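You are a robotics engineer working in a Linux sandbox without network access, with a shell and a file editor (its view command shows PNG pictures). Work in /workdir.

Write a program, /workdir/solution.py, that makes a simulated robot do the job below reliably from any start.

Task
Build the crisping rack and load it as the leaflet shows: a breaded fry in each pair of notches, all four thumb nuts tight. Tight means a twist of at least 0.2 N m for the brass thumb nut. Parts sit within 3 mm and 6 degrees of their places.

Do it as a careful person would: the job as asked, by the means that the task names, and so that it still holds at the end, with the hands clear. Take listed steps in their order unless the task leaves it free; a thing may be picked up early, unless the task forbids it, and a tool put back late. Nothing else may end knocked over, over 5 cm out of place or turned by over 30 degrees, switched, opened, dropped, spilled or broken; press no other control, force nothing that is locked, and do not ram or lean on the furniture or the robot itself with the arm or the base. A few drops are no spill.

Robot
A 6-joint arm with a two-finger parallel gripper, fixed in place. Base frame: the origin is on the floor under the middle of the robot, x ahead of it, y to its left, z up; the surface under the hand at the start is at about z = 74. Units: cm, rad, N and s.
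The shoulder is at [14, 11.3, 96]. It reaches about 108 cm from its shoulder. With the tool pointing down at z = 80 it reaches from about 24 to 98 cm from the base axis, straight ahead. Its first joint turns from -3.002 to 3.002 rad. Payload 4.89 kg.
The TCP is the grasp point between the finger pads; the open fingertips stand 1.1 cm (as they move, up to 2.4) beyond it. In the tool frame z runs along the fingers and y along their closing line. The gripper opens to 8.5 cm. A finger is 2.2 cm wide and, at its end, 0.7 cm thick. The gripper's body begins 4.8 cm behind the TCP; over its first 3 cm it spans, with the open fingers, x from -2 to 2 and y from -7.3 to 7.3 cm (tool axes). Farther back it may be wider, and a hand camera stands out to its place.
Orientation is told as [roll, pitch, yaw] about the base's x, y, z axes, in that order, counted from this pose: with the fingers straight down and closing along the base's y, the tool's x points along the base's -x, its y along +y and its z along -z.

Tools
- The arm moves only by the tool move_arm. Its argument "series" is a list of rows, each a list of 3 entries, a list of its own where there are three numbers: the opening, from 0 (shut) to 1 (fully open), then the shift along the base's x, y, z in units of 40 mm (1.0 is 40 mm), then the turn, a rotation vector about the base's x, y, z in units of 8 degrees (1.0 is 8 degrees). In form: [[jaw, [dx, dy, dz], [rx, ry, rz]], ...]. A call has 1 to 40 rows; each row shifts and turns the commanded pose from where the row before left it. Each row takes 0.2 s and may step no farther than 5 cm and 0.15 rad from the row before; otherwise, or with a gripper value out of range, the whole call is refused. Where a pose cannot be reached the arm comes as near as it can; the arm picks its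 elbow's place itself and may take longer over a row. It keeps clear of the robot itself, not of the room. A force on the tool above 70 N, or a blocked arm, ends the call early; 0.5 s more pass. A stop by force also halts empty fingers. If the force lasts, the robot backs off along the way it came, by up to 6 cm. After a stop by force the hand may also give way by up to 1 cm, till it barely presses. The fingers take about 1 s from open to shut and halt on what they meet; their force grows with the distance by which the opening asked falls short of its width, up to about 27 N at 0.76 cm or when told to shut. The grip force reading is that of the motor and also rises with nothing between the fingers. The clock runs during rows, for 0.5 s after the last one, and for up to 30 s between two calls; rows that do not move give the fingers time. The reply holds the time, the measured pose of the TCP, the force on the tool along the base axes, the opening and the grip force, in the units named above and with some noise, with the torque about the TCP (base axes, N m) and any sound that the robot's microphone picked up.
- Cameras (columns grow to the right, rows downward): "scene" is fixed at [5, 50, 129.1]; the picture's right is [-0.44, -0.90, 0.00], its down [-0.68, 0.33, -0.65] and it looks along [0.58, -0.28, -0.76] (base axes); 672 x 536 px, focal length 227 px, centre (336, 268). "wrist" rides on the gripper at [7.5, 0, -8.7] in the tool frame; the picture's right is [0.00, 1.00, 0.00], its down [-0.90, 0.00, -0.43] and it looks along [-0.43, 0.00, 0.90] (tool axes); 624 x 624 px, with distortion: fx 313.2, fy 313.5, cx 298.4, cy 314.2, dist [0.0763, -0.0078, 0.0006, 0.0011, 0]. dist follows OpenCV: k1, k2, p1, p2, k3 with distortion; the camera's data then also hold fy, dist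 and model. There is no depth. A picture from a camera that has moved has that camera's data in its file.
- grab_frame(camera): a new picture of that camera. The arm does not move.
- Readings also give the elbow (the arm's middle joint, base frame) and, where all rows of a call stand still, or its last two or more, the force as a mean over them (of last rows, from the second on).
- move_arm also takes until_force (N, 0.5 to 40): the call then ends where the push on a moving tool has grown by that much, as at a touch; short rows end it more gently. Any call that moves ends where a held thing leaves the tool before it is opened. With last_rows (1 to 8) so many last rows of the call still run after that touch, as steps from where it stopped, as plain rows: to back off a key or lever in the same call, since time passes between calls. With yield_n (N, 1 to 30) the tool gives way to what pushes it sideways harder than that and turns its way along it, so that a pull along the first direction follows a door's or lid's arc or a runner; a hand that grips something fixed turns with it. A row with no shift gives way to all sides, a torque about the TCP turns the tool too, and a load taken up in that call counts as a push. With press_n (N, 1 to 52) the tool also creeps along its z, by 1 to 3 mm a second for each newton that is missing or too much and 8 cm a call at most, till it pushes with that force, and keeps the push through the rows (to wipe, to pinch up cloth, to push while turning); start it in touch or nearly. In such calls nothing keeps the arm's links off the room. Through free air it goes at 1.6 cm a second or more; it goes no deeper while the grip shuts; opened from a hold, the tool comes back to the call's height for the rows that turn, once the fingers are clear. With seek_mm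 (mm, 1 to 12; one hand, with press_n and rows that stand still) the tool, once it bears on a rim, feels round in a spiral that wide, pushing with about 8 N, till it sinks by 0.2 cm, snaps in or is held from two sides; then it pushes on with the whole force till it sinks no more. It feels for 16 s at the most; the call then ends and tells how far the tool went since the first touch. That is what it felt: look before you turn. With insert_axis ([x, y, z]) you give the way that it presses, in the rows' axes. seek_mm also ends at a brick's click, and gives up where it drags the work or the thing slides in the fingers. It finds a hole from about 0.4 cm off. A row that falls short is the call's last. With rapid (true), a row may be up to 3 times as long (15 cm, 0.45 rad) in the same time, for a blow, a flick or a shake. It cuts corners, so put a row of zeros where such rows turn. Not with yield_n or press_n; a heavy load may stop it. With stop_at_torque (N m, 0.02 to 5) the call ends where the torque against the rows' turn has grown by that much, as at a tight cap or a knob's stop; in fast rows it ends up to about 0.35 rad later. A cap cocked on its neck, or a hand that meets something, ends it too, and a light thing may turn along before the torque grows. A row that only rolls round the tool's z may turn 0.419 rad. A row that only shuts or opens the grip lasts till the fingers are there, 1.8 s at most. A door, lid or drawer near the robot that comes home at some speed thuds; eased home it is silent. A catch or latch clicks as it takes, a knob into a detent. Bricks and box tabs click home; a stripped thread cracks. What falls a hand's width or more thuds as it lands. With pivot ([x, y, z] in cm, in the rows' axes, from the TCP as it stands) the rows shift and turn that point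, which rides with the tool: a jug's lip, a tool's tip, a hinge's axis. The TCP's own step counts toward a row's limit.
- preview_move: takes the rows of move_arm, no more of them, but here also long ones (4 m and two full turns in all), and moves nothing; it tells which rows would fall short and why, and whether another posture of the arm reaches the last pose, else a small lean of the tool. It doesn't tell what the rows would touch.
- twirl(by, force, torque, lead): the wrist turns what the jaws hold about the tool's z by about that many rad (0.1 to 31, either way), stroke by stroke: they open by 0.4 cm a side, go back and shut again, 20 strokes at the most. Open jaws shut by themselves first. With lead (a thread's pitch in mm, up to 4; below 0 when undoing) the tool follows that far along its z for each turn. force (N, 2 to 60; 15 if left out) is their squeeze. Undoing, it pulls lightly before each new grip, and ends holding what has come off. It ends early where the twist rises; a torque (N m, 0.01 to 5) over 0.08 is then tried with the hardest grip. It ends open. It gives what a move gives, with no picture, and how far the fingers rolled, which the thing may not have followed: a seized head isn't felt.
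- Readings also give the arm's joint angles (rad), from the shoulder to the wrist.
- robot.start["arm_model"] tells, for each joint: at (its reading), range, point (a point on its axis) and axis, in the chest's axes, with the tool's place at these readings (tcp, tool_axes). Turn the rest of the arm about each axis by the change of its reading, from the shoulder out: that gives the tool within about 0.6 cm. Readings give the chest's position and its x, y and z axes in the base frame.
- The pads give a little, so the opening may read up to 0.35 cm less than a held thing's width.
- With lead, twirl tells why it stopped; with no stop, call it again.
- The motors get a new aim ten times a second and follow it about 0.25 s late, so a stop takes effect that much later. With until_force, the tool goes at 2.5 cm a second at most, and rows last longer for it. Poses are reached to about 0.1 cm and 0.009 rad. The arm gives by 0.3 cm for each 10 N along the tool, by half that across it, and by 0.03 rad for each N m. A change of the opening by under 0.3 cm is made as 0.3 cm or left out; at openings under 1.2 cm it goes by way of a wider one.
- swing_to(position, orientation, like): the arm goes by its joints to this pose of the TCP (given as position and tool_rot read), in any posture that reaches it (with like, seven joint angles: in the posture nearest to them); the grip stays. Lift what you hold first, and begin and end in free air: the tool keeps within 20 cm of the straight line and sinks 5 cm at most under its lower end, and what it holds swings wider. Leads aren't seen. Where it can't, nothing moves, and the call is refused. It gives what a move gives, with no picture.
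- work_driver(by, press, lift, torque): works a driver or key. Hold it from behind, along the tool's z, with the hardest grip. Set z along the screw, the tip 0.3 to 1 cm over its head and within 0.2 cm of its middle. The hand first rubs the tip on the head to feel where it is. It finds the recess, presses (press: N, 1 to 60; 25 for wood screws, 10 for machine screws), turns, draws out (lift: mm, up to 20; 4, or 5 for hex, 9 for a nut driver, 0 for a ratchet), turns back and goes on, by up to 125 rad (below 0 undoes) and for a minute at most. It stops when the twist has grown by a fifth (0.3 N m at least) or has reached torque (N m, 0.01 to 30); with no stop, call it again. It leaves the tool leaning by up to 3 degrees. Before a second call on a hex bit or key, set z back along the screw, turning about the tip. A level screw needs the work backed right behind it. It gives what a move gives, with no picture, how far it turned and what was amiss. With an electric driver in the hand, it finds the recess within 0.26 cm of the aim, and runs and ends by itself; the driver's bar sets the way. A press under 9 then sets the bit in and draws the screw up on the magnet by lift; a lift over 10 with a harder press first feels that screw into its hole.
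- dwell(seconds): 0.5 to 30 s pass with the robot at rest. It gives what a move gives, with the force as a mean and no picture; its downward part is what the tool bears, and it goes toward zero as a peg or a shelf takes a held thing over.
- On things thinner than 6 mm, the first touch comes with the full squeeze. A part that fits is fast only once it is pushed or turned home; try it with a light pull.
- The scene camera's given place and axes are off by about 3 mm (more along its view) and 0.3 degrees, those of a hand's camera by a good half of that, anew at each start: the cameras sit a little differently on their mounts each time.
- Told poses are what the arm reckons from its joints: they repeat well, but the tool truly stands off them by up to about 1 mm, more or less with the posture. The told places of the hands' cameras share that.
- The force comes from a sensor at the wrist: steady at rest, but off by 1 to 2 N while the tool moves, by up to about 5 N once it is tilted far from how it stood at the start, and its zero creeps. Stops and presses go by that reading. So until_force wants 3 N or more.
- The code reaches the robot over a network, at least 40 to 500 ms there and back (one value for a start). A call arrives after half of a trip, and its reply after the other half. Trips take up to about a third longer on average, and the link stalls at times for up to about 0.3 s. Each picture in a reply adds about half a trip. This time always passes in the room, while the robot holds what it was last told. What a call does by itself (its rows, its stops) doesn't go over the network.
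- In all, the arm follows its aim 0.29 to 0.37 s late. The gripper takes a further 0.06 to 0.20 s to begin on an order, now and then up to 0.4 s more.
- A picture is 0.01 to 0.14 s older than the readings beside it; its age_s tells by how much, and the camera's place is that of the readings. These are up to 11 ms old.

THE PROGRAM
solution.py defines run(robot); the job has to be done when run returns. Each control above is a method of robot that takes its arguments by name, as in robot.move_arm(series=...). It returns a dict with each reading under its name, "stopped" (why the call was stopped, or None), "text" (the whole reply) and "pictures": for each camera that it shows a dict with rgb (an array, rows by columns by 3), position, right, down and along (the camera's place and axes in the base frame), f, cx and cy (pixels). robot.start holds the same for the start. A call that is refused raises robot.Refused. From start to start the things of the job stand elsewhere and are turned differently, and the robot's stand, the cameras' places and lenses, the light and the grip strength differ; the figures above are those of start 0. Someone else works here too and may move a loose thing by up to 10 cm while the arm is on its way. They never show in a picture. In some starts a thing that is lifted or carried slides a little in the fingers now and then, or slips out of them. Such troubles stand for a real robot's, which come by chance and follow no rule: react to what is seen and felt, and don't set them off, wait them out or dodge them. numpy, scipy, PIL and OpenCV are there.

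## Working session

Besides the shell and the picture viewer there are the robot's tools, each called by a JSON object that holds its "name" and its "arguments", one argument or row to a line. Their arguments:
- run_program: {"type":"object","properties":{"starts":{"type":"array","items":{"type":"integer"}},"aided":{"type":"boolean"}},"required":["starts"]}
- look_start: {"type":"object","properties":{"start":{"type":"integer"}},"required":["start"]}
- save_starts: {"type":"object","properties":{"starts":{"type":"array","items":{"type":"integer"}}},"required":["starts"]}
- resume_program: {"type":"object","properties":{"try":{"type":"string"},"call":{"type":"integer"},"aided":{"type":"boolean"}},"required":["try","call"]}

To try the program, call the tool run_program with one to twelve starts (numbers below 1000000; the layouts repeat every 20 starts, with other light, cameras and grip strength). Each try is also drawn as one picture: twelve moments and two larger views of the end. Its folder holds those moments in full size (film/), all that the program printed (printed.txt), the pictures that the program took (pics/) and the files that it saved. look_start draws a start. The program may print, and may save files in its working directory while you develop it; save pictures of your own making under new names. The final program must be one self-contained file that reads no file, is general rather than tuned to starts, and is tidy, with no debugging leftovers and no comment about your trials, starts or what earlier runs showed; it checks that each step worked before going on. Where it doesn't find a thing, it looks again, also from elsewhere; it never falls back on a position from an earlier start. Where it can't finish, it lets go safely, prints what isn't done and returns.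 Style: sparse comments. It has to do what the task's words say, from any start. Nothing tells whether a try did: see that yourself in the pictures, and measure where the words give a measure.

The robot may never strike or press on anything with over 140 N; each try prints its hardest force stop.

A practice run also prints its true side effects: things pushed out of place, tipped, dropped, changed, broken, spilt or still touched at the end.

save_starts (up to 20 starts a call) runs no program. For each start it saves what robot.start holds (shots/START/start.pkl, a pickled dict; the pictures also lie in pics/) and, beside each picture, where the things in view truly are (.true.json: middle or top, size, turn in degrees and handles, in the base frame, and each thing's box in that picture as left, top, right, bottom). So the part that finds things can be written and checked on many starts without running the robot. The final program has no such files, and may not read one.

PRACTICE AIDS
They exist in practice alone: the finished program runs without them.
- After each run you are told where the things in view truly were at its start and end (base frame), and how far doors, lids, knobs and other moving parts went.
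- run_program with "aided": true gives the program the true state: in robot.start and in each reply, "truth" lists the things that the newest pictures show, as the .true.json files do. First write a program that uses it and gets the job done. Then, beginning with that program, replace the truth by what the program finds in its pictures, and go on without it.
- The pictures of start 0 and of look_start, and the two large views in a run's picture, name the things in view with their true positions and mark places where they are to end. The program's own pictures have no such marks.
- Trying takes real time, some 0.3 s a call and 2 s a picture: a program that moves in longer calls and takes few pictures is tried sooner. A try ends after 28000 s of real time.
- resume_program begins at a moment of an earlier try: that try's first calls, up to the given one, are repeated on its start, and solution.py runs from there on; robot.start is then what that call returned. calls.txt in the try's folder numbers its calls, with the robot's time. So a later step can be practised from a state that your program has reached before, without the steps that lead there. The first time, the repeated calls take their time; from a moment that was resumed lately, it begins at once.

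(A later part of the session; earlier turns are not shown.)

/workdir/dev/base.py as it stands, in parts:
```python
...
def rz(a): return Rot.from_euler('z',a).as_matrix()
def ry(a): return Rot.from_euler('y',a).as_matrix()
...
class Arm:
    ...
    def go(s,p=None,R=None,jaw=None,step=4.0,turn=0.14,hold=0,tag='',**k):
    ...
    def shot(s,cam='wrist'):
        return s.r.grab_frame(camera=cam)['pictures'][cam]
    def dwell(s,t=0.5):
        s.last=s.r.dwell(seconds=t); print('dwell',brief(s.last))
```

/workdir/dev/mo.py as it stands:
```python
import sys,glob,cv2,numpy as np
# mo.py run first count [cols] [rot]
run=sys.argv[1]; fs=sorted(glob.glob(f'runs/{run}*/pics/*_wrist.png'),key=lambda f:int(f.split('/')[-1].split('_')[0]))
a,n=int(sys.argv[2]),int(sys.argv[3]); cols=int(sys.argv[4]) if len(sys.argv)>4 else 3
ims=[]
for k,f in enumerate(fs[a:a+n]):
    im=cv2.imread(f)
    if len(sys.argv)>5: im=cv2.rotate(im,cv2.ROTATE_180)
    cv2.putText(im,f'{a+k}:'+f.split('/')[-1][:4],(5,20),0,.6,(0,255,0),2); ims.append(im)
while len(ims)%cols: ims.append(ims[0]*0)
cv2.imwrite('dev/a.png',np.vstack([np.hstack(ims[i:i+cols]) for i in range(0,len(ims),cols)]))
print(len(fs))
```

{"name": "run_program", "arguments": {
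  "starts": [0]
}}

```text
start 0: the program ran to its end; ended at 74 s after 71 calls; force stops 0; side effects: none; picture: runs/005_start0/film.png
truly, at the start (base frame, cm): drip pan middle [54.5, 25.3, 79.6], turned -40.0 degrees; notched rail middle [17.3, 33.2, 74.9], turned -36.0 degrees; rack spacer middle [28.9, 49.4, 76.0], turned 177.0 degrees; notched rail middle [22.3, 37.1, 74.9], turned -46.0 degrees; rack spacer middle [33.9, 62.7, 76.0], turned 103.0 degrees; notched rail middle [26.5, 41.9, 74.9], turned -35.0 degrees; rack spacer middle [52.3, 48.1, 76.0], turned -71.0 degrees; notched rail middle [43.4, 57.4, 74.9], turned -121.0 degrees; rack spacer middle [28.8, 21.3, 76.0], turned 179.0 degrees; breaded fry middle [67.8, 0.8, 75.3], turned -47.0 degrees; breaded fry middle [71.2, -3.2, 75.3], turned -51.0 degrees; breaded fry middle [74.5, -7.1, 75.3], turned -48.0 degrees; breaded fry middle [77.9, -11.1, 75.3], turned -52.0 degrees; breaded fry middle [78.0, 9.5, 75.3], turned -50.0 degrees; breaded fry middle [81.3, 5.5, 75.3], turned -46.0 degrees; breaded fry middle [84.7, 1.6, 75.3], turned -51.0 degrees
truly, at the end (base frame, cm): drip pan middle [54.5, 25.3, 79.6], turned -40.0 degrees; notched rail middle [17.3, 33.2, 74.9], turned -36.0 degrees; rack spacer middle [28.9, 49.4, 76.0], turned 177.0 degrees; notched rail middle [22.3, 37.1, 74.9], turned -46.0 degrees; rack spacer middle [33.9, 62.7, 76.0], turned 103.0 degrees; notched rail middle [26.5, 41.9, 74.9], turned -35.0 degrees; rack spacer middle [52.3, 48.1, 76.0], turned -71.0 degrees; notched rail middle [43.5, 57.6, 74.9], turned -121.0 degrees; rack spacer middle [28.8, 21.3, 76.0], turned 179.0 degrees; breaded fry middle [67.8, 0.8, 75.3],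 turned -47.0 degrees; breaded fry middle [71.2, -3.2, 75.3], turned -51.0 degrees; breaded fry middle [74.5, -7.1, 75.3], turned -48.0 degrees; breaded fry middle [77.9, -11.1, 75.3], turned -52.0 degrees; breaded fry middle [78.0, 9.5, 75.3], turned -50.0 degrees; breaded fry middle [81.3, 5.5, 75.3], turned -46.0 degrees; breaded fry middle [84.7, 1.6, 75.3], turned -51.0 degrees
}
96 90 {'stopped': None, 'text': 'every row is in reach', 'every row is in reach': ''}
100 77 {'stopped': None, 'text': 'would fall short: row 1 (row 1: joint 3 at its end (1 is at the shoulder); short by 1.8 cm and 0.0 rad; no clear posture reaches the last pose from here; it does with the tool turned by [-0.367, -0.384, 0.0] rad about the base axes)', 'would fall short': 'row 1 (row 1: joint 3 at its end (1 is at the shoulder); short by 1.8 cm and 0.0 rad; no clear posture reaches the last pose from here; it does with the tool turned by [-0.367, -0.384, 0.0] rad about the base axes)'}
100 90 {'stopped': None, 'text': 'would fall short: row 1 (row 1: joint 3 at its end (1 is at the shoulder); short by 4.1 cm and 0.0 rad; no clear posture reaches the last pose from here; it does with the tool turned by [0.017, -0.524, 0.0] rad about the base axes)', 'would fall short': 'row 1 (row 1: joint 3 at its end (1 is at the shoulder); short by 4.1 cm and 0.0 rad; no clear posture reaches the last pose from here; it does with the tool turned by [0.017, -0.524, 0.0] rad about the base axes)'}
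104 77 {'stopped': None, 'text': 'would fall short: row 1 (row 1: joint 3 at its end (1 is at the shoulder); short by 6.9 cm and 0.0 rad; no clear posture reaches the last pose from here)', 'would fall short': 'row 1 (row 1: joint 3 at its end (1 is at the shoulder); short by 6.9 cm and 0.0 rad; no clear posture reaches the last pose from here)'}
104 90 {'stopped': None, 'text': 'would fall short: row 1 (row 1: joint 3 at its end (1 is at the shoulder); short by 9.1 cm and 0.0 rad; no clear posture reaches the last pose from here)', 'would fall short': 'row 1 (row 1: joint 3 at its end (1 is at the shoulder); short by 9.1 cm and 0.0 rad; no clear posture reaches the last pose from here)'}
108 77 {'stopped': None, 'text': 'would fall short: row 1 (row 1: joint 3 at its end (1 is at the shoulder); short by 12.0 cm and 0.0 rad; no clear posture reaches the last pose from here)', 'would fall short': 'row 1 (row 1: joint 3 at its end (1 is at the shoulder); short by 12.0 cm and 0.0 rad; no clear posture reaches the last pose from here)'}
108 90 {'stopped': None, 'text': 'would fall short: row 1 (row 1: joint 3 at its end (1 is at the shoulder); short by 14.0 cm and 0.0 rad; no clear posture reaches the last pose from here)', 'would fall short': 'row 1 (row 1: joint 3 at its end (1 is at the shoulder); short by 14.0 cm and 0.0 rad; no clear posture reaches the last pose from here)'}
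```

```bash
cd /workdir; cut -c1-260 runs/005_start0/printed.txt | head -68
```

```text
 [35. 35. 92.] -> 4.0 [34.86, 34.95, 91.95] [-0.005, -0.003, 0.869] [0.9, -0.5, 1.1] [0.07, 0.12, 0.0] 8.51 0.1 stop=None []
dwell 5.2 [34.9, 34.92, 91.96] [-0.004, -0.003, 0.867] [1.2, -0.3, 1.0] [0.04, 0.16, 0.0] 8.51 0.0 stop=None ['mean force: [1.04, -0.48, 0.86]']
dwell 6.3 [34.9, 34.92, 91.96] [-0.004, -0.003, 0.867] [1.2, -0.7, 0.8] [0.11, 0.16, 0.0] 8.51 0.1 stop=None ['mean force: [1.05, -0.51, 0.85]']
dwell 9.0 [34.9, 34.92, 91.96] [-0.004, -0.003, 0.867] [1.1, -0.6, 1.0] [0.09, 0.14, 0.0] 8.51 0.0 stop=None ['mean force: [1.06, -0.49, 0.86]']
fix [35. 35. 92.] -> 9.9 [35.07, 35.02, 91.96] [0.005, -0.002, 0.876] [0.4, -0.5, 0.9] [0.06, 0.06, -0.01] 8.51 0.1 stop=None []
fix [35. 35. 92.] -> 10.9 [34.97, 35.06, 91.99] [0.003, 0.007, 0.876] [0.3, -0.7, 0.6] [0.11, 0.05, 0.0] 8.51 0.1 stop=None []
fix [35. 35. 92.] -> 11.8 [34.94, 34.95, 92.06] [-0.006, -0.005, 0.867] [0.4, 0.2, 0.5] [-0.02, 0.05, 0.0] 8.51 0.1 stop=None []
dwell 13.0 [34.94, 34.96, 92.06] [-0.006, -0.005, 0.867] [0.2, 0.2, 0.5] [-0.04, 0.02, 0.0] 8.51 0.0 stop=None ['mean force: [0.2, 0.33, 0.34]']
 [35.02 35.   92.  ] -> 13.9 [35.04, 34.9, 92.06] [-0.006, -0.005, 0.867] [0.5, 0.0, -0.4] [0.0, 0.07, 0.0] 8.51 0.1 stop=None []
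 [35.04 35.   92.  ] -> 14.8 [35.04, 34.9, 92.06] [-0.006, -0.005, 0.867] [0.4, -0.1, -0.2] [0.01, 0.06, 0.0] 8.51 0.1 stop=None []
 [35.09 35.   92.  ] -> 15.8 [35.04, 34.9, 92.06] [-0.006, -0.005, 0.867] [0.7, 0.0, -0.3] [0.0, 0.11, 0.0] 8.51 0.0 stop=None []
 [35.14 35.   92.  ] -> 16.7 [35.18, 34.96, 92.05] [-0.006, -0.005, 0.867] [0.3, -0.5, 0.2] [0.06, 0.05, 0.0] 8.51 0.0 stop=None []
 [35.12 35.   92.  ] -> 17.7 [35.17, 34.96, 92.05] [-0.006, -0.005, 0.867] [0.3, -0.5, 0.2] [0.06, 0.04, 0.0] 8.51 0.0 stop=None []
 [35.1 35.  92. ] -> 18.6 [35.17, 34.96, 92.05] [-0.006, -0.005, 0.867] [0.1, -0.4, 0.6] [0.05, 0.02, 0.0] 8.51 0.1 stop=None []
 [35.05 35.   92.  ] -> 19.5 [35.02, 34.9, 92.06] [-0.006, -0.005, 0.867] [1.3, -0.3, 1.1] [0.05, 0.19, 0.0] 8.51 0.0 stop=None []
 [35. 35. 92.] -> 20.5 [35.02, 34.9, 92.05] [-0.006, -0.005, 0.867] [0.8, -0.2, 1.1] [0.03, 0.11, -0.01] 8.51 0.1 stop=None []
 [35. 35. 92.] -> 21.4 [35.02, 34.9, 92.05] [-0.006, -0.005, 0.867] [1.0, -0.4, 1.0] [0.06, 0.14, -0.01] 8.51 0.1 stop=None []
 [35. 35. 92.] -> 22.4 [35.02, 34.9, 92.05] [-0.005, -0.005, 0.876] [0.5, -0.1, 0.8] [0.0, 0.06, 0.0] 8.51 0.1 stop=None []
 [35. 35. 92.] -> 23.3 [35.02, 34.9, 92.05] [-0.005, -0.005, 0.876] [0.6, -0.3, 1.0] [0.04, 0.08, 0.0] 8.51 0.0 stop=None []
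 [35. 35. 92.] -> 24.2 [35.02, 34.9, 92.05] [-0.005, -0.005, 0.876] [0.7, -0.3, 0.8] [0.03, 0.1, -0.01] 8.51 0.1 stop=None []
 [35. 35. 92.] -> 25.2 [35.02, 34.9, 92.05] [-0.005, -0.005, 0.876] [0.6, -0.2, 0.8] [0.02, 0.07, 0.0] 8.51 0.1 stop=None []
 [35. 35. 92.] -> 26.1 [35.02, 34.9, 92.05] [-0.005, -0.005, 0.869] [0.5, 0.0, 0.9] [-0.01, 0.07, 0.0] 8.51 0.0 stop=None []
 [35. 35. 92.] -> 27.1 [35.02, 34.9, 92.05] [-0.005, -0.005, 0.867] [0.3, -0.2, 0.9] [0.02, 0.04, 0.0] 8.51 0.0 stop=None []
 [35. 35. 87.] -> 28.3 [35.01, 34.96, 87.05] [-0.005, -0.005, 0.867] [0.8, -0.2, 0.8] [0.03, 0.11, 0.02] 8.51 0.0 stop=None []
 [35. 35. 92.] -> 29.5 [34.97, 34.95, 92.03] [-0.005, -0.005, 0.867] [0.8, -0.1, 0.4] [0.0, 0.11, 0.0] 8.51 0.1 stop=None []
 [36. 47. 92.] -> 31.0 [35.99, 46.98, 92.0] [-0.007, -0.002, 0.867] [0.7, -0.6, 0.4] [0.09, 0.09, 0.0] 8.51 0.1 stop=None []
 [36. 47. 92.] -> 31.9 [36.01, 46.94, 92.0] [-0.005, -0.005, 0.868] [0.6, -0.6, 0.2] [0.08, 0.07, 0.0] 8.51 0.0 stop=None ['mean force: [0.68, -0.62, 0.38]']
 [36.  47.  77.5] -> 33.7 [36.01, 46.92, 77.55] [-0.005, -0.004, 0.868] [0.7, 0.2, 1.3] [-0.04, 0.09, 0.01] 8.51 0.1 stop=None []
touch [36. 47. 74.] -> 37.5 [36.01, 46.95, 75.12] [-0.005, -0.005, 0.868] [1.1, -0.3, 2.1] [0.0, 0.15, 0.02] 8.51 0.1 stop=stopped in row 15: the force on the tool changed by as much as was asked; the commanded pose now lies on the row's line, as far along as 
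dwell 38.6 [36.01, 46.95, 75.13] [-0.005, -0.005, 0.868] [1.0, -0.2, 1.9] [-0.01, 0.14, 0.02] 8.51 0.1 stop=None ['mean force: [1.1, -0.35, 1.87]']
 [36. 47. 80.] -> 39.8 [35.99, 46.95, 80.05] [-0.005, -0.005, 0.868] [0.5, -0.5, 0.4] [0.07, 0.07, -0.01] 8.51 0.1 stop=None []
 [36. 47. 80.] -> 41.4 [36.0, 46.96, 80.03] [-0.005, -0.005, 0.868] [0.4, -0.7, 0.4] [0.09, 0.05, -0.01] 5.12 0.1 stop=None ['mean force: [0.48, -0.5, 0.14]']
 [36.  47.  77.5] -> 42.6 [36.01, 46.93, 77.5] [-0.005, -0.004, 0.868] [0.6, 0.1, 0.8] [-0.02, 0.07, 0.01] 5.12 0.1 stop=None []
touch [36. 47. 74.] -> 45.1 [36.01, 46.94, 76.12] [-0.005, -0.005, 0.868] [0.4, -0.5, 1.3] [0.05, 0.07, 0.01] 5.12 0.6 stop=stopped in row 9: the force on the tool changed by as much as was asked; the commanded pose now lies on the row's line, as far along as 
dwell 46.2 [36.01, 46.94, 76.12] [-0.005, -0.005, 0.868] [0.5, -0.5, 1.3] [0.05, 0.08, 0.01] 5.12 0.4 stop=None ['mean force: [0.53, -0.26, 1.27]']
 [36. 47. 80.] -> 47.2 [35.97, 47.06, 79.99] [-0.006, -0.007, 0.868] [0.5, -0.2, 1.0] [0.02, 0.06, 0.0] 5.12 0.1 stop=None []
 [36. 47. 80.] -> 48.5 [35.97, 47.06, 79.98] [-0.005, -0.005, 0.868] [0.3, 0.0, 0.6] [0.0, 0.05, -0.01] 3.44 0.1 stop=None ['mean force: [0.49, -0.02, 0.85]']
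 [36.  47.  77.5] -> 49.7 [35.95, 47.02, 77.46] [-0.007, -0.005, 0.867] [0.9, -0.2, 1.0] [0.01, 0.13, 0.01] 3.44 0.1 stop=None []
touch [36. 47. 74.] -> 51.9 [35.96, 47.03, 76.36] [-0.005, -0.005, 0.868] [0.2, -0.4, 1.8] [0.07, 0.02, 0.02] 3.44 0.1 stop=stopped in row 8: the force on the tool changed by as much as was asked; the commanded pose now lies on the row's line, as far along as 
dwell 53.1 [35.96, 47.03, 76.36] [-0.005, -0.005, 0.868] [-0.2, -0.8, 1.5] [0.1, -0.02, 0.03] 3.44 0.0 stop=None ['mean force: [0.2, -0.48, 1.7]']
 [36. 47. 80.] -> 54.0 [36.04, 46.97, 79.99] [-0.005, -0.007, 0.867] [0.9, -0.3, 0.3] [0.03, 0.13, -0.01] 3.44 0.0 stop=None []
 [36. 47. 80.] -> 55.1 [35.97, 47.03, 79.97] [-0.005, -0.007, 0.867] [0.8, -0.1, 0.6] [0.0, 0.11, -0.01] 2.11 0.0 stop=None ['mean force: [0.66, -0.04, 0.58]']
 [36.  47.  77.5] -> 56.3 [36.12, 46.96, 78.14] [-0.014, -0.009, 0.867] [-1.2, -5.1, 19.4] [-0.14, -0.23, -0.01] 2.24 1.8 stop=None []
touch [36. 47. 74.] -> 57.6 [36.05, 46.97, 78.14] [-0.014, -0.011, 0.866] [0.9, -0.9, 4.4] [0.04, 0.08, 0.01] 2.16 0.2 stop=stopped in row 3: the force on the tool changed by as much as was asked; the commanded pose now lies on the row's line, as far along as 
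dwell 58.7 [36.05, 46.99, 78.15] [-0.009, 0.0, 0.866] [1.6, -1.3, 4.8] [-0.04, -0.04, -0.02] 2.16 1.5 stop=None ['mean force: [0.89, -0.82, 4.79]']
 [36. 47. 80.] -> 59.7 [35.98, 47.04, 79.97] [-0.005, 0.0, 0.866] [-0.3, -0.7, 0.1] [0.09, -0.06, -0.01] 2.11 0.0 stop=None []
 [36. 47. 80.] -> 61.0 [35.99, 47.04, 79.97] [-0.005, 0.0, 0.866] [-0.4, -0.1, 0.3] [0.0, -0.08, -0.01] 1.44 0.0 stop=None ['mean force: [-0.29, -0.35, 0.24]']
 [36.  47.  77.5] -> 62.2 [36.02, 47.03, 78.22] [-0.012, -0.005, 0.866] [-2.5, -5.2, 19.7] [-0.01, -0.17, 0.02] 1.47 1.0 stop=None []
touch [36. 47. 74.] -> 63.4 [35.97, 47.04, 78.24] [-0.01, -0.005, 0.866] [0.8, -0.3, 3.3] [-0.04, -0.04, 0.02] 1.44 0.4 stop=stopped in row 3: the force on the tool changed by as much as was asked; the commanded pose now lies on the row's line, as far along as
dwell 64.5 [35.98, 47.05, 78.23] [-0.009, -0.005, 0.866] [0.9, -0.4, 2.2] [0.01, -0.01, 0.0] 1.44 0.2 stop=None ['mean force: [0.98, -0.42, 2.41]']
 [36. 47. 80.] -> 65.5 [36.04, 47.0, 79.93] [-0.007, -0.005, 0.866] [0.6, -0.8, 1.2] [0.1, 0.09, -0.01] 1.44 0.1 stop=None []
 [36. 47. 80.] -> 66.8 [36.05, 47.0, 79.92] [-0.007, -0.005, 0.866] [0.8, -0.7, 0.8] [0.1, 0.12, -0.01] 0.0 19.0 stop=None ['mean force: [0.7, -0.65, 0.75]']
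 [36.  47.  77.5] -> 68.0 [36.16, 47.11, 78.18] [-0.009, -0.015, 0.866] [0.1, -1.1, 20.6] [0.19, -0.11, 0.03] 0.0 16.6 stop=None []
touch [36. 47. 74.] -> 69.2 [36.09, 47.04, 78.21] [-0.002, -0.01, 0.866] [0.1, 0.1, 3.3] [0.1, 0.06, 0.03] 0.0 19.5 stop=stopped in row 3: the force on the tool changed by as much as was asked; the commanded pose now lies on the row's line, as far along as the
dwell 70.3 [35.99, 47.0, 78.19] [-0.005, 0.0, 0.866] [0.6, -0.3, 1.0] [0.04, 0.08, 0.02] 0.0 19.7 stop=None ['mean force: [0.48, -0.42, 1.63]']
 [36. 47. 80.] -> 71.3 [35.93, 46.91, 79.95] [-0.005, -0.002, 0.866] [0.5, -0.1, 0.1] [0.01, 0.07, -0.02] 0.0 19.2 stop=None []
 [36. 47. 95.] -> 72.8 [35.92, 46.93, 94.94] [-0.005, -0.003, 0.866] [0.2, -0.3, 0.4] [0.03, 0.02, -0.01] 0.0 19.7 stop=None []
96 77 {'stopped': None, 'text': 'every row is in reach', 'every row is in reach': ''}
96 90 {'stopped': None, 'text': 'every row is in reach', 'every row is in reach': ''}
100 77 {'stopped': None, 'text': 'would fall short: row 1 (row 1: joint 3 at its end (1 is at the shoulder); short by 1.8 cm and 0.0 rad; no clear posture reaches the last pose from here; it does with the tool turned by [-0.367, -0.384, 0.0] rad about the base
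100 90 {'stopped': None, 'text': 'would fall short: row 1 (row 1: joint 3 at its end (1 is at the shoulder); short by 4.1 cm and 0.0 rad; no clear posture reaches the last pose from here; it does with the tool turned by [0.017, -0.524, 0.0] rad about the base 
104 77 {'stopped': None, 'text': 'would fall short: row 1 (row 1: joint 3 at its end (1 is at the shoulder); short by 6.9 cm and 0.0 rad; no clear posture reaches the last pose from here)', 'would fall short': 'row 1 (row 1: joint 3 at its end (1 is at the sho
104 90 {'stopped': None, 'text': 'would fall short: row 1 (row 1: joint 3 at its end (1 is at the shoulder); short by 9.1 cm and 0.0 rad; no clear posture reaches the last pose from here)', 'would fall short': 'row 1 (row 1: joint 3 at its end (1 is at the sho
108 77 {'stopped': None, 'text': 'would fall short: row 1 (row 1: joint 3 at its end (1 is at the shoulder); short by 12.0 cm and 0.0 rad; no clear posture reaches the last pose from here)', 'would fall short': 'row 1 (row 1: joint 3 at its end (1 is at the sh
108 90 {'stopped': None, 'text': 'would fall short: row 1 (row 1: joint 3 at its end (1 is at the shoulder); short by 14.0 cm and 0.0 rad; no clear posture reaches the last pose from here)', 'would fall short': 'row 1 (row 1: joint 3 at its end (1 is at the sh
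```

```bash
cd /workdir; cat dev/base.py > solution.py; cat >> solution.py <<'E'
def run(robot):
    a=Arm(robot)
    R=rz(np.radians(50))
    p=np.array([45,25,95.])
    a.go(p,R)
    def J(): print('   J',a.last['joint angles'])
    J()
    for d in [0.002]*10+[-0.002]*10: a.go(R=rz(d)@a.R,tag=f"{Rot.from_matrix(rz(d)@a.R).as_euler('xyz')[2]:.4f}"); J()
    for d in [0.04]*10+[-0.04]*10: a.go(a.p+[d,0,0]); J()
    for d in [0.002]*8+[-0.002]*8: a.go(R=ry(d)@a.R,tag=f"{Rot.from_matrix(ry(d)@a.R).as_euler('xyz').round(4)}"); J()
    # rail
    R=rz(np.radians(-35))
    a.go([26.5,41.9,95],R,jaw=0.4); a.shot()
    a.go([26.5,41.9,82]); a.shot()
    a.go([26.5,41.9,76.7],step=2); a.shot(); a.dwell(1)
    a.go(jaw=0,hold=2); a.shot()
    a.go([26.5,41.9,80],step=1); a.dwell(1); a.shot()
    a.go([26.5,41.9,92],step=2); a.shot()
    yaw=np.radians(-40); u=np.array([np.cos(yaw),np.sin(yaw),0]); v=np.array([-u[1],u[0],0])
    t=np.array([54.5,25.3,0])+v*3.6
    a.go(t+[0,0,92],rz(yaw),step=3); a.shot()
    a.go(t+[0,0,88.5]); a.shot(); a.shot('scene')
    a.go(t+[0,0,86],step=0.2,until_force=6,tag='down'); a.shot()
    a.go(t+[0,0,78],step=0.5,until_force=6,tag='down'); a.shot()
    a.dwell()
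    a.go(jaw=0.35,hold=2); a.shot()
    a.go(t+[0,0,95]); a.shot()
E
```

```text
(no output)
```

{"name": "run_program", "arguments": {
  "starts": [0]
}}

```text
start 0: the program ran to its end; ended at 86 s after 85 calls; force stops 0; side effects: none; picture: runs/006_start0/film.png
truly, at the start (base frame, cm): drip pan middle [54.5, 25.3, 79.6], turned -40.0 degrees; notched rail middle [17.3, 33.2, 74.9], turned -36.0 degrees; rack spacer middle [28.9, 49.4, 76.0], turned 177.0 degrees; notched rail middle [22.3, 37.1, 74.9], turned -46.0 degrees; rack spacer middle [33.9, 62.7, 76.0], turned 103.0 degrees; notched rail middle [26.5, 41.9, 74.9], turned -35.0 degrees; rack spacer middle [52.3, 48.1, 76.0], turned -71.0 degrees; notched rail middle [43.4, 57.4, 74.9], turned -121.0 degrees; rack spacer middle [28.8, 21.3, 76.0], turned 179.0 degrees; breaded fry middle [67.8, 0.8, 75.3], turned -47.0 degrees; breaded fry middle [71.2, -3.2, 75.3], turned -51.0 degrees; breaded fry middle [74.5, -7.1, 75.3], turned -48.0 degrees; breaded fry middle [77.9, -11.1, 75.3], turned -52.0 degrees; breaded fry middle [78.0, 9.5, 75.3], turned -50.0 degrees; breaded fry middle [81.3, 5.5, 75.3], turned -46.0 degrees; breaded fry middle [84.7, 1.6, 75.3], turned -51.0 degrees
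truly, at the end (base frame, cm): drip pan middle [54.5, 25.3, 79.6], turned -40.0 degrees; notched rail middle [17.3, 33.2, 74.9], turned -36.0 degrees; rack spacer middle [28.9, 49.4, 76.0], turned 177.0 degrees; notched rail middle [22.3, 37.1, 74.9], turned -46.0 degrees; rack spacer middle [33.9, 62.7, 76.0], turned 103.0 degrees; notched rail middle [56.9, 28.0, 77.1], turned -40.0 degrees; rack spacer middle [52.3, 48.1, 76.0], turned -71.0 degrees; notched rail middle [43.4, 57.4, 74.9], turned -121.0 degrees; rack spacer middle [28.8, 21.3, 76.0], turned 179.0 degrees; breaded fry middle [67.8, 0.8, 75.3], turned -47.0 degrees; breaded fry middle [71.2, -3.2, 75.3], turned -51.0 degrees; breaded fry middle [74.5, -7.1, 75.3], turned -48.0 degrees; breaded fry middle [77.9, -11.1, 75.3], turned -52.0 degrees; breaded fry middle [78.0, 9.5, 75.3], turned -50.0 degrees; breaded fry middle [81.3, 5.5, 75.3], turned -46.0 degrees; breaded fry middle [84.7, 1.6, 75.3], turned -51.0 degrees
2.0] [-0.004, 0.002, -0.609] [1.0, -0.3, 0.9] [0.05, 0.13, 0.02] 3.39 0.1 stop=None []
 [26.5 41.9 76.7] -> 62.6 [26.58, 41.93, 76.68] [-0.004, 0.002, -0.609] [0.5, -0.4, 0.4] [0.05, 0.07, 0.02] 3.39 0.0 stop=None []
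dwell 64.5 [26.59, 41.93, 76.7] [-0.002, 0.002, -0.609] [0.6, -0.5, 0.8] [0.07, 0.08, 0.02] 3.39 0.1 stop=None ['mean force: [0.43, -0.54, 0.58]']
 [26.5 41.9 76.7] -> 66.2 [26.58, 41.93, 76.7] [-0.002, 0.002, -0.609] [0.5, -0.7, 1.2] [0.06, 0.08, -0.01] 1.41 26.3 stop=None ['mean force: [0.34, -0.86, 1.16]']
 [26.5 41.9 80. ] -> 68.0 [26.57, 41.93, 80.01] [-0.002, 0.002, -0.609] [0.0, -0.9, -0.8] [0.11, 0.0, 0.0] 1.41 27.2 stop=None []
dwell 69.6 [26.57, 41.93, 79.97] [-0.002, 0.002, -0.609] [0.6, -0.8, -0.9] [0.1, 0.08, 0.0] 1.41 27.2 stop=None ['mean force: [0.35, -0.83, -0.81]']
 [26.5 41.9 92. ] -> 71.8 [26.53, 41.92, 91.98] [-0.004, 0.002, -0.609] [0.6, -0.1, -0.7] [0.01, 0.08, -0.02] 1.41 27.0 stop=None []
 [56.81 28.06 92.  ] -> 75.1 [56.99, 28.16, 91.96] [-0.002, -0.005, -0.696] [-0.3, -0.2, -0.5] [0.0, -0.06, 0.0] 1.41 26.9 stop=None []
 [56.81 28.06 88.5 ] -> 76.3 [56.94, 28.18, 88.52] [0.002, 0.0, -0.696] [0.4, -0.6, -0.4] [0.07, 0.05, 0.02] 1.41 27.0 stop=None []
down [56.81 28.06 86.  ] -> 78.6 [56.94, 28.14, 87.8] [0.0, -0.002, -0.696] [0.3, -1.4, -0.2] [0.08, 0.07, -0.04] 1.41 26.7 stop=stopped in row 6: the force on the tool changed by as much as was asked; the commanded pose now lies on the row's line, as far along as the tool got ["stopped in row 6: the force on the tool changed by as much as was asked; the commanded pose now lies on the row's line, as far along as the tool got"]
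down [56.81 28.06 78.  ] -> 80.9 [56.88, 28.03, 85.42] [0.002, 0.0, -0.698] [0.8, -1.5, -1.4] [0.06, 0.1, -0.1] 1.41 26.9 stop=stopped in row 7: the force on the tool changed by as much as was asked; the commanded pose now lies on the row's line, as far along as the tool got ["stopped in row 7: the force on the tool changed by as much as was asked; the commanded pose now lies on the row's line, as far along as the tool got"]
dwell 82.3 [56.89, 28.04, 85.41] [0.0, 0.0, -0.7] [-1.2, -3.5, 0.3] [0.06, 0.11, -0.11] 1.41 26.6 stop=None ['mean force: [-0.95, -2.78, -0.12]']
 [56.88 28.03 85.42] -> 84.0 [56.85, 28.19, 85.41] [0.0, 0.0, -0.7] [1.0, -0.7, 0.0] [0.08, 0.13, -0.01] 2.96 0.1 stop=None ['mean force: [0.56, -1.2, 0.06]']
 [56.81 28.06 95.  ] -> 85.6 [56.82, 28.18, 95.02] [0.0, 0.0, -0.7] [0.7, -0.2, 0.2] [0.03, 0.09, -0.01] 2.96 0.0 stop=None []
```

```bash
cd /workdir; head -114 runs/006_start0/printed.txt | paste - - | sed -E 's/\] \[[-0-9., ]*\] \[[-0-9., ]*\] 8.5.*J/] J/' | cut -c1-200; python3 dev/mo.py 006 3 9 3
```

```text
 [45. 25. 95.] -> 3.5 [45.01, 25.02, 95.02] [-0.002, 0.0, 0.878] J [0.278, 0.005, 0.0, 2.079, 2.087, 1.573, -0.599]
0.8747 [45. 25. 95.] -> 4.4 [45.03, 24.98, 95.03] [-0.002, 0.0, 0.878] J [0.278, 0.005, 0.0, 2.079, 2.086, 1.573, -0.6]
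0.8767 [45. 25. 95.] -> 5.4 [45.03, 24.98, 95.02] [-0.002, 0.0, 0.878] J [0.278, 0.005, 0.0, 2.079, 2.086, 1.573, -0.6]
0.8787 [45. 25. 95.] -> 6.3 [45.03, 24.98, 95.02] [-0.002, 0.0, 0.878] J [0.278, 0.005, 0.0, 2.079, 2.086, 1.573, -0.6]
0.8807 [45. 25. 95.] -> 7.3 [45.03, 24.98, 95.02] [-0.002, 0.0, 0.878] J [0.278, 0.005, 0.0, 2.079, 2.086, 1.573, -0.6]
0.8827 [45. 25. 95.] -> 8.2 [45.03, 24.98, 95.03] [-0.002, 0.0, 0.887] J [0.278, 0.005, 0.0, 2.079, 2.086, 1.573, -0.609]
0.8847 [45. 25. 95.] -> 9.1 [45.03, 24.98, 95.03] [-0.002, 0.0, 0.887] J [0.278, 0.005, 0.0, 2.079, 2.086, 1.573, -0.609]
0.8867 [45. 25. 95.] -> 10.1 [45.03, 24.98, 95.03] [-0.002, 0.0, 0.887] J [0.278, 0.005, 0.0, 2.079, 2.086, 1.573, -0.609]
0.8887 [45. 25. 95.] -> 11.0 [45.03, 24.98, 95.03] [-0.002, 0.0, 0.887] J [0.278, 0.005, 0.0, 2.079, 2.086, 1.573, -0.609]
0.8907 [45. 25. 95.] -> 11.9 [45.03, 24.98, 95.03] [-0.002, 0.0, 0.887] J [0.278, 0.005, 0.0, 2.079, 2.086, 1.573, -0.609]
0.8927 [45. 25. 95.] -> 12.9 [45.03, 24.98, 95.03] [-0.002, 0.0, 0.895] J [0.278, 0.005, 0.0, 2.079, 2.086, 1.573, -0.618]
0.8907 [45. 25. 95.] -> 13.8 [45.03, 24.98, 95.03] [-0.002, 0.0, 0.895] J [0.278, 0.005, 0.0, 2.079, 2.086, 1.573, -0.618]
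0.8887 [45. 25. 95.] -> 14.8 [45.03, 24.98, 95.03] [-0.002, 0.0, 0.887] J [0.278, 0.005, 0.0, 2.079, 2.086, 1.573, -0.609]
0.8867 [45. 25. 95.] -> 15.7 [45.03, 24.99, 95.03] [-0.002, 0.0, 0.887] J [0.278, 0.005, 0.0, 2.079, 2.086, 1.573, -0.609]
0.8847 [45. 25. 95.] -> 16.6 [45.03, 24.98, 95.03] [-0.002, 0.0, 0.887] J [0.278, 0.005, 0.0, 2.079, 2.086, 1.573, -0.609]
0.8827 [45. 25. 95.] -> 17.6 [45.03, 24.99, 95.03] [-0.002, 0.0, 0.887] J [0.278, 0.005, 0.0, 2.079, 2.086, 1.573, -0.609]
0.8807 [45. 25. 95.] -> 18.5 [45.03, 24.98, 95.03] [-0.002, 0.0, 0.887] J [0.278, 0.005, 0.0, 2.079, 2.086, 1.573, -0.609]
0.8787 [45. 25. 95.] -> 19.5 [45.03, 24.99, 95.03] [-0.002, 0.0, 0.878] J [0.278, 0.005, 0.0, 2.079, 2.086, 1.573, -0.6]
0.8767 [45. 25. 95.] -> 20.4 [45.03, 24.98, 95.03] [-0.002, 0.0, 0.878] J [0.278, 0.005, 0.0, 2.079, 2.086, 1.573, -0.6]
0.8747 [45. 25. 95.] -> 21.4 [45.03, 24.99, 95.03] [-0.002, 0.0, 0.878] J [0.278, 0.005, 0.0, 2.079, 2.086, 1.573, -0.6]
0.8727 [45. 25. 95.] -> 22.3 [45.03, 24.99, 95.03] [-0.002, 0.0, 0.878] J [0.278, 0.005, 0.0, 2.079, 2.086, 1.573, -0.6]
 [45.04 25.   95.  ] -> 23.2 [45.03, 24.99, 95.03] [-0.002, 0.0, 0.878] J [0.278, 0.005, 0.0, 2.079, 2.086, 1.573, -0.6]
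 [45.08 25.   95.  ] -> 24.1 [45.22, 25.06, 95.04] [-0.002, 0.0, 0.878] J [0.278, 0.009, 0.0, 2.075, 2.086, 1.573, -0.6]
 [45.12 25.   95.  ] -> 25.1 [45.22, 25.06, 95.04] [-0.002, 0.0, 0.878] J [0.278, 0.009, 0.0, 2.075, 2.086, 1.573, -0.6]
 [45.16 25.   95.  ] -> 26.0 [45.22, 25.06, 95.04] [-0.002, 0.0, 0.878] J [0.278, 0.009, 0.0, 2.075, 2.086, 1.573, -0.6]
 [45.2 25.  95. ] -> 27.0 [45.27, 24.98, 95.02] [-0.002, 0.0, 0.878] J [0.276, 0.01, 0.0, 2.075, 2.086, 1.573, -0.602]
 [45.24 25.   95.  ] -> 27.9 [45.27, 24.99, 95.02] [-0.002, 0.0, 0.878] J [0.276, 0.01, 0.0, 2.075, 2.086, 1.573, -0.602]
 [45.28 25.   95.  ] -> 28.9 [45.27, 24.99, 95.02] [-0.002, 0.0, 0.878] J [0.276, 0.01, 0.0, 2.075, 2.086, 1.573, -0.602]
 [45.32 25.   95.  ] -> 29.8 [45.41, 25.07, 95.02] [-0.002, 0.0, 0.878] J [0.276, 0.014, 0.0, 2.072, 2.086, 1.573, -0.602]
 [45.36 25.   95.  ] -> 30.7 [45.41, 25.06, 95.03] [-0.002, 0.0, 0.878] J [0.276, 0.014, 0.0, 2.072, 2.086, 1.573, -0.602]
 [45.4 25.  95. ] -> 31.7 [45.41, 25.06, 95.02] [-0.002, 0.0, 0.878] J [0.276, 0.014, 0.0, 2.072, 2.086, 1.573, -0.602]
 [45.36 25.   95.  ] -> 32.6 [45.41, 25.06, 95.02] [-0.002, 0.0, 0.878] J [0.276, 0.014, 0.0, 2.072, 2.086, 1.573, -0.602]
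 [45.32 25.   95.  ] -> 33.5 [45.41, 25.06, 95.02] [-0.002, 0.0, 0.878] J [0.276, 0.014, 0.0, 2.072, 2.086, 1.573, -0.602]
 [45.28 25.   95.  ] -> 34.5 [45.41, 25.06, 95.02] [-0.002, 0.0, 0.878] J [0.276, 0.014, 0.0, 2.072, 2.086, 1.573, -0.602]
 [45.24 25.   95.  ] -> 35.4 [45.28, 24.99, 95.03] [-0.002, 0.0, 0.878] J [0.276, 0.01, 0.0, 2.075, 2.086, 1.573, -0.602]
 [45.2 25.  95. ] -> 36.4 [45.28, 24.99, 95.02] [-0.002, 0.0, 0.878] J [0.276, 0.01, 0.0, 2.075, 2.086, 1.573, -0.602]
 [45.16 25.   95.  ] -> 37.3 [45.28, 24.99, 95.03] [-0.002, 0.0, 0.878] J [0.276, 0.01, 0.0, 2.075, 2.086, 1.573, -0.602]
 [45.12 25.   95.  ] -> 38.2 [45.19, 25.03, 95.03] [-0.002, 0.0, 0.878] J [0.278, 0.009, 0.0, 2.075, 2.086, 1.573, -0.6]
 [45.08 25.   95.  ] -> 39.2 [45.19, 25.03, 95.03] [-0.002, 0.0, 0.878] J [0.278, 0.009, 0.0, 2.075, 2.086, 1.573, -0.6]
 [45.04 25.   95.  ] -> 40.1 [45.07, 24.98, 95.03] [-0.002, 0.0, 0.878] J [0.278, 0.005, 0.0, 2.079, 2.086, 1.573, -0.6]
 [45. 25. 95.] -> 41.0 [45.07, 24.99, 95.03] [-0.002, 0.0, 0.878] J [0.278, 0.005, 0.0, 2.079, 2.086, 1.573, -0.6]
[0.0015 0.0013 0.8727] [45. 25. 95.] -> 42.0 [45.07, 24.99, 95.03] [-0.002, 0.0, 0.878] J [0.278, 0.005, 0.0, 2.079, 2.086, 1.573, -0.6]
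[0.0031 0.0026 0.8727] [45. 25. 95.] -> 42.9 [45.07, 24.99, 95.03] [-0.002, 0.0, 0.878] J [0.278, 0.005, 0.0, 2.079, 2.086, 1.573, -0.6]
[0.0046 0.0039 0.8727] [45. 25. 95.] -> 43.9 [45.07, 24.98, 95.03] [0.007, 0.002, 0.878] J [0.274, 0.007, 0.0, 2.075, 2.077, 1.567, -0.604]
[0.0061 0.0051 0.8727] [45. 25. 95.] -> 44.8 [45.08, 24.98, 95.03] [0.007, 0.002, 0.878] J [0.274, 0.007, 0.0, 2.075, 2.077, 1.567, -0.604]
[0.0077 0.0064 0.8727] [45. 25. 95.] -> 45.8 [45.08, 24.98, 95.03] [0.005, 0.002, 0.878] J [0.274, 0.007, 0.0, 2.075, 2.077, 1.567, -0.604]
[0.0092 0.0077 0.8727] [45. 25. 95.] -> 46.7 [45.08, 24.98, 95.03] [0.005, 0.002, 0.878] J [0.274, 0.007, 0.0, 2.075, 2.077, 1.567, -0.604]
[0.0107 0.009  0.8727] [45. 25. 95.] -> 47.6 [45.08, 24.98, 95.03] [0.005, 0.002, 0.878] J [0.274, 0.007, 0.0, 2.075, 2.077, 1.567, -0.604]
[0.0123 0.0103 0.8727] [45. 25. 95.] -> 48.6 [45.09, 24.99, 95.03] [0.012, 0.012, 0.878] J [0.274, 0.014, 0.0, 2.066, 2.061, 1.567, -0.604]
[0.0107 0.009  0.8727] [45. 25. 95.] -> 49.5 [45.09, 24.99, 95.03] [0.012, 0.012, 0.878] J [0.274, 0.014, 0.0, 2.066, 2.061, 1.567, -0.604]
[0.0092 0.0077 0.8727] [45. 25. 95.] -> 50.5 [45.09, 24.99, 95.03] [0.012, 0.012, 0.878] J [0.274, 0.014, 0.0, 2.066, 2.061, 1.567, -0.604]
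[0.0077 0.0064 0.8727] [45. 25. 95.] -> 51.4 [45.08, 24.98, 95.03] [0.007, 0.002, 0.878] J [0.274, 0.007, 0.0, 2.075, 2.077, 1.567, -0.604]
[0.0061 0.0051 0.8727] [45. 25. 95.] -> 52.3 [45.08, 24.98, 95.04] [0.005, 0.002, 0.878] J [0.274, 0.007, 0.0, 2.075, 2.077, 1.567, -0.604]
[0.0046 0.0039 0.8727] [45. 25. 95.] -> 53.3 [45.08, 24.98, 95.04] [0.007, 0.002, 0.878] J [0.274, 0.007, 0.0, 2.075, 2.077, 1.567, -0.604]
[0.0031 0.0026 0.8727] [45. 25. 95.] -> 54.2 [45.08, 24.98, 95.03] [0.007, 0.002, 0.878] J [0.274, 0.007, 0.0, 2.075, 2.077, 1.567, -0.604]
[0.0015 0.0013 0.8727] [45. 25. 95.] -> 55.2 [45.08, 24.98, 95.04] [0.007, 0.002, 0.878] J [0.274, 0.007, 0.0, 2.075, 2.077, 1.567, -0.604]
[0.     0.     0.8727] [45. 25. 95.] -> 56.1 [45.07, 24.99, 95.04] [-0.002, 0.0, 0.878] J [0.278, 0.005, 0.0, 2.079, 2.086, 1.573, -0.6]
13
```

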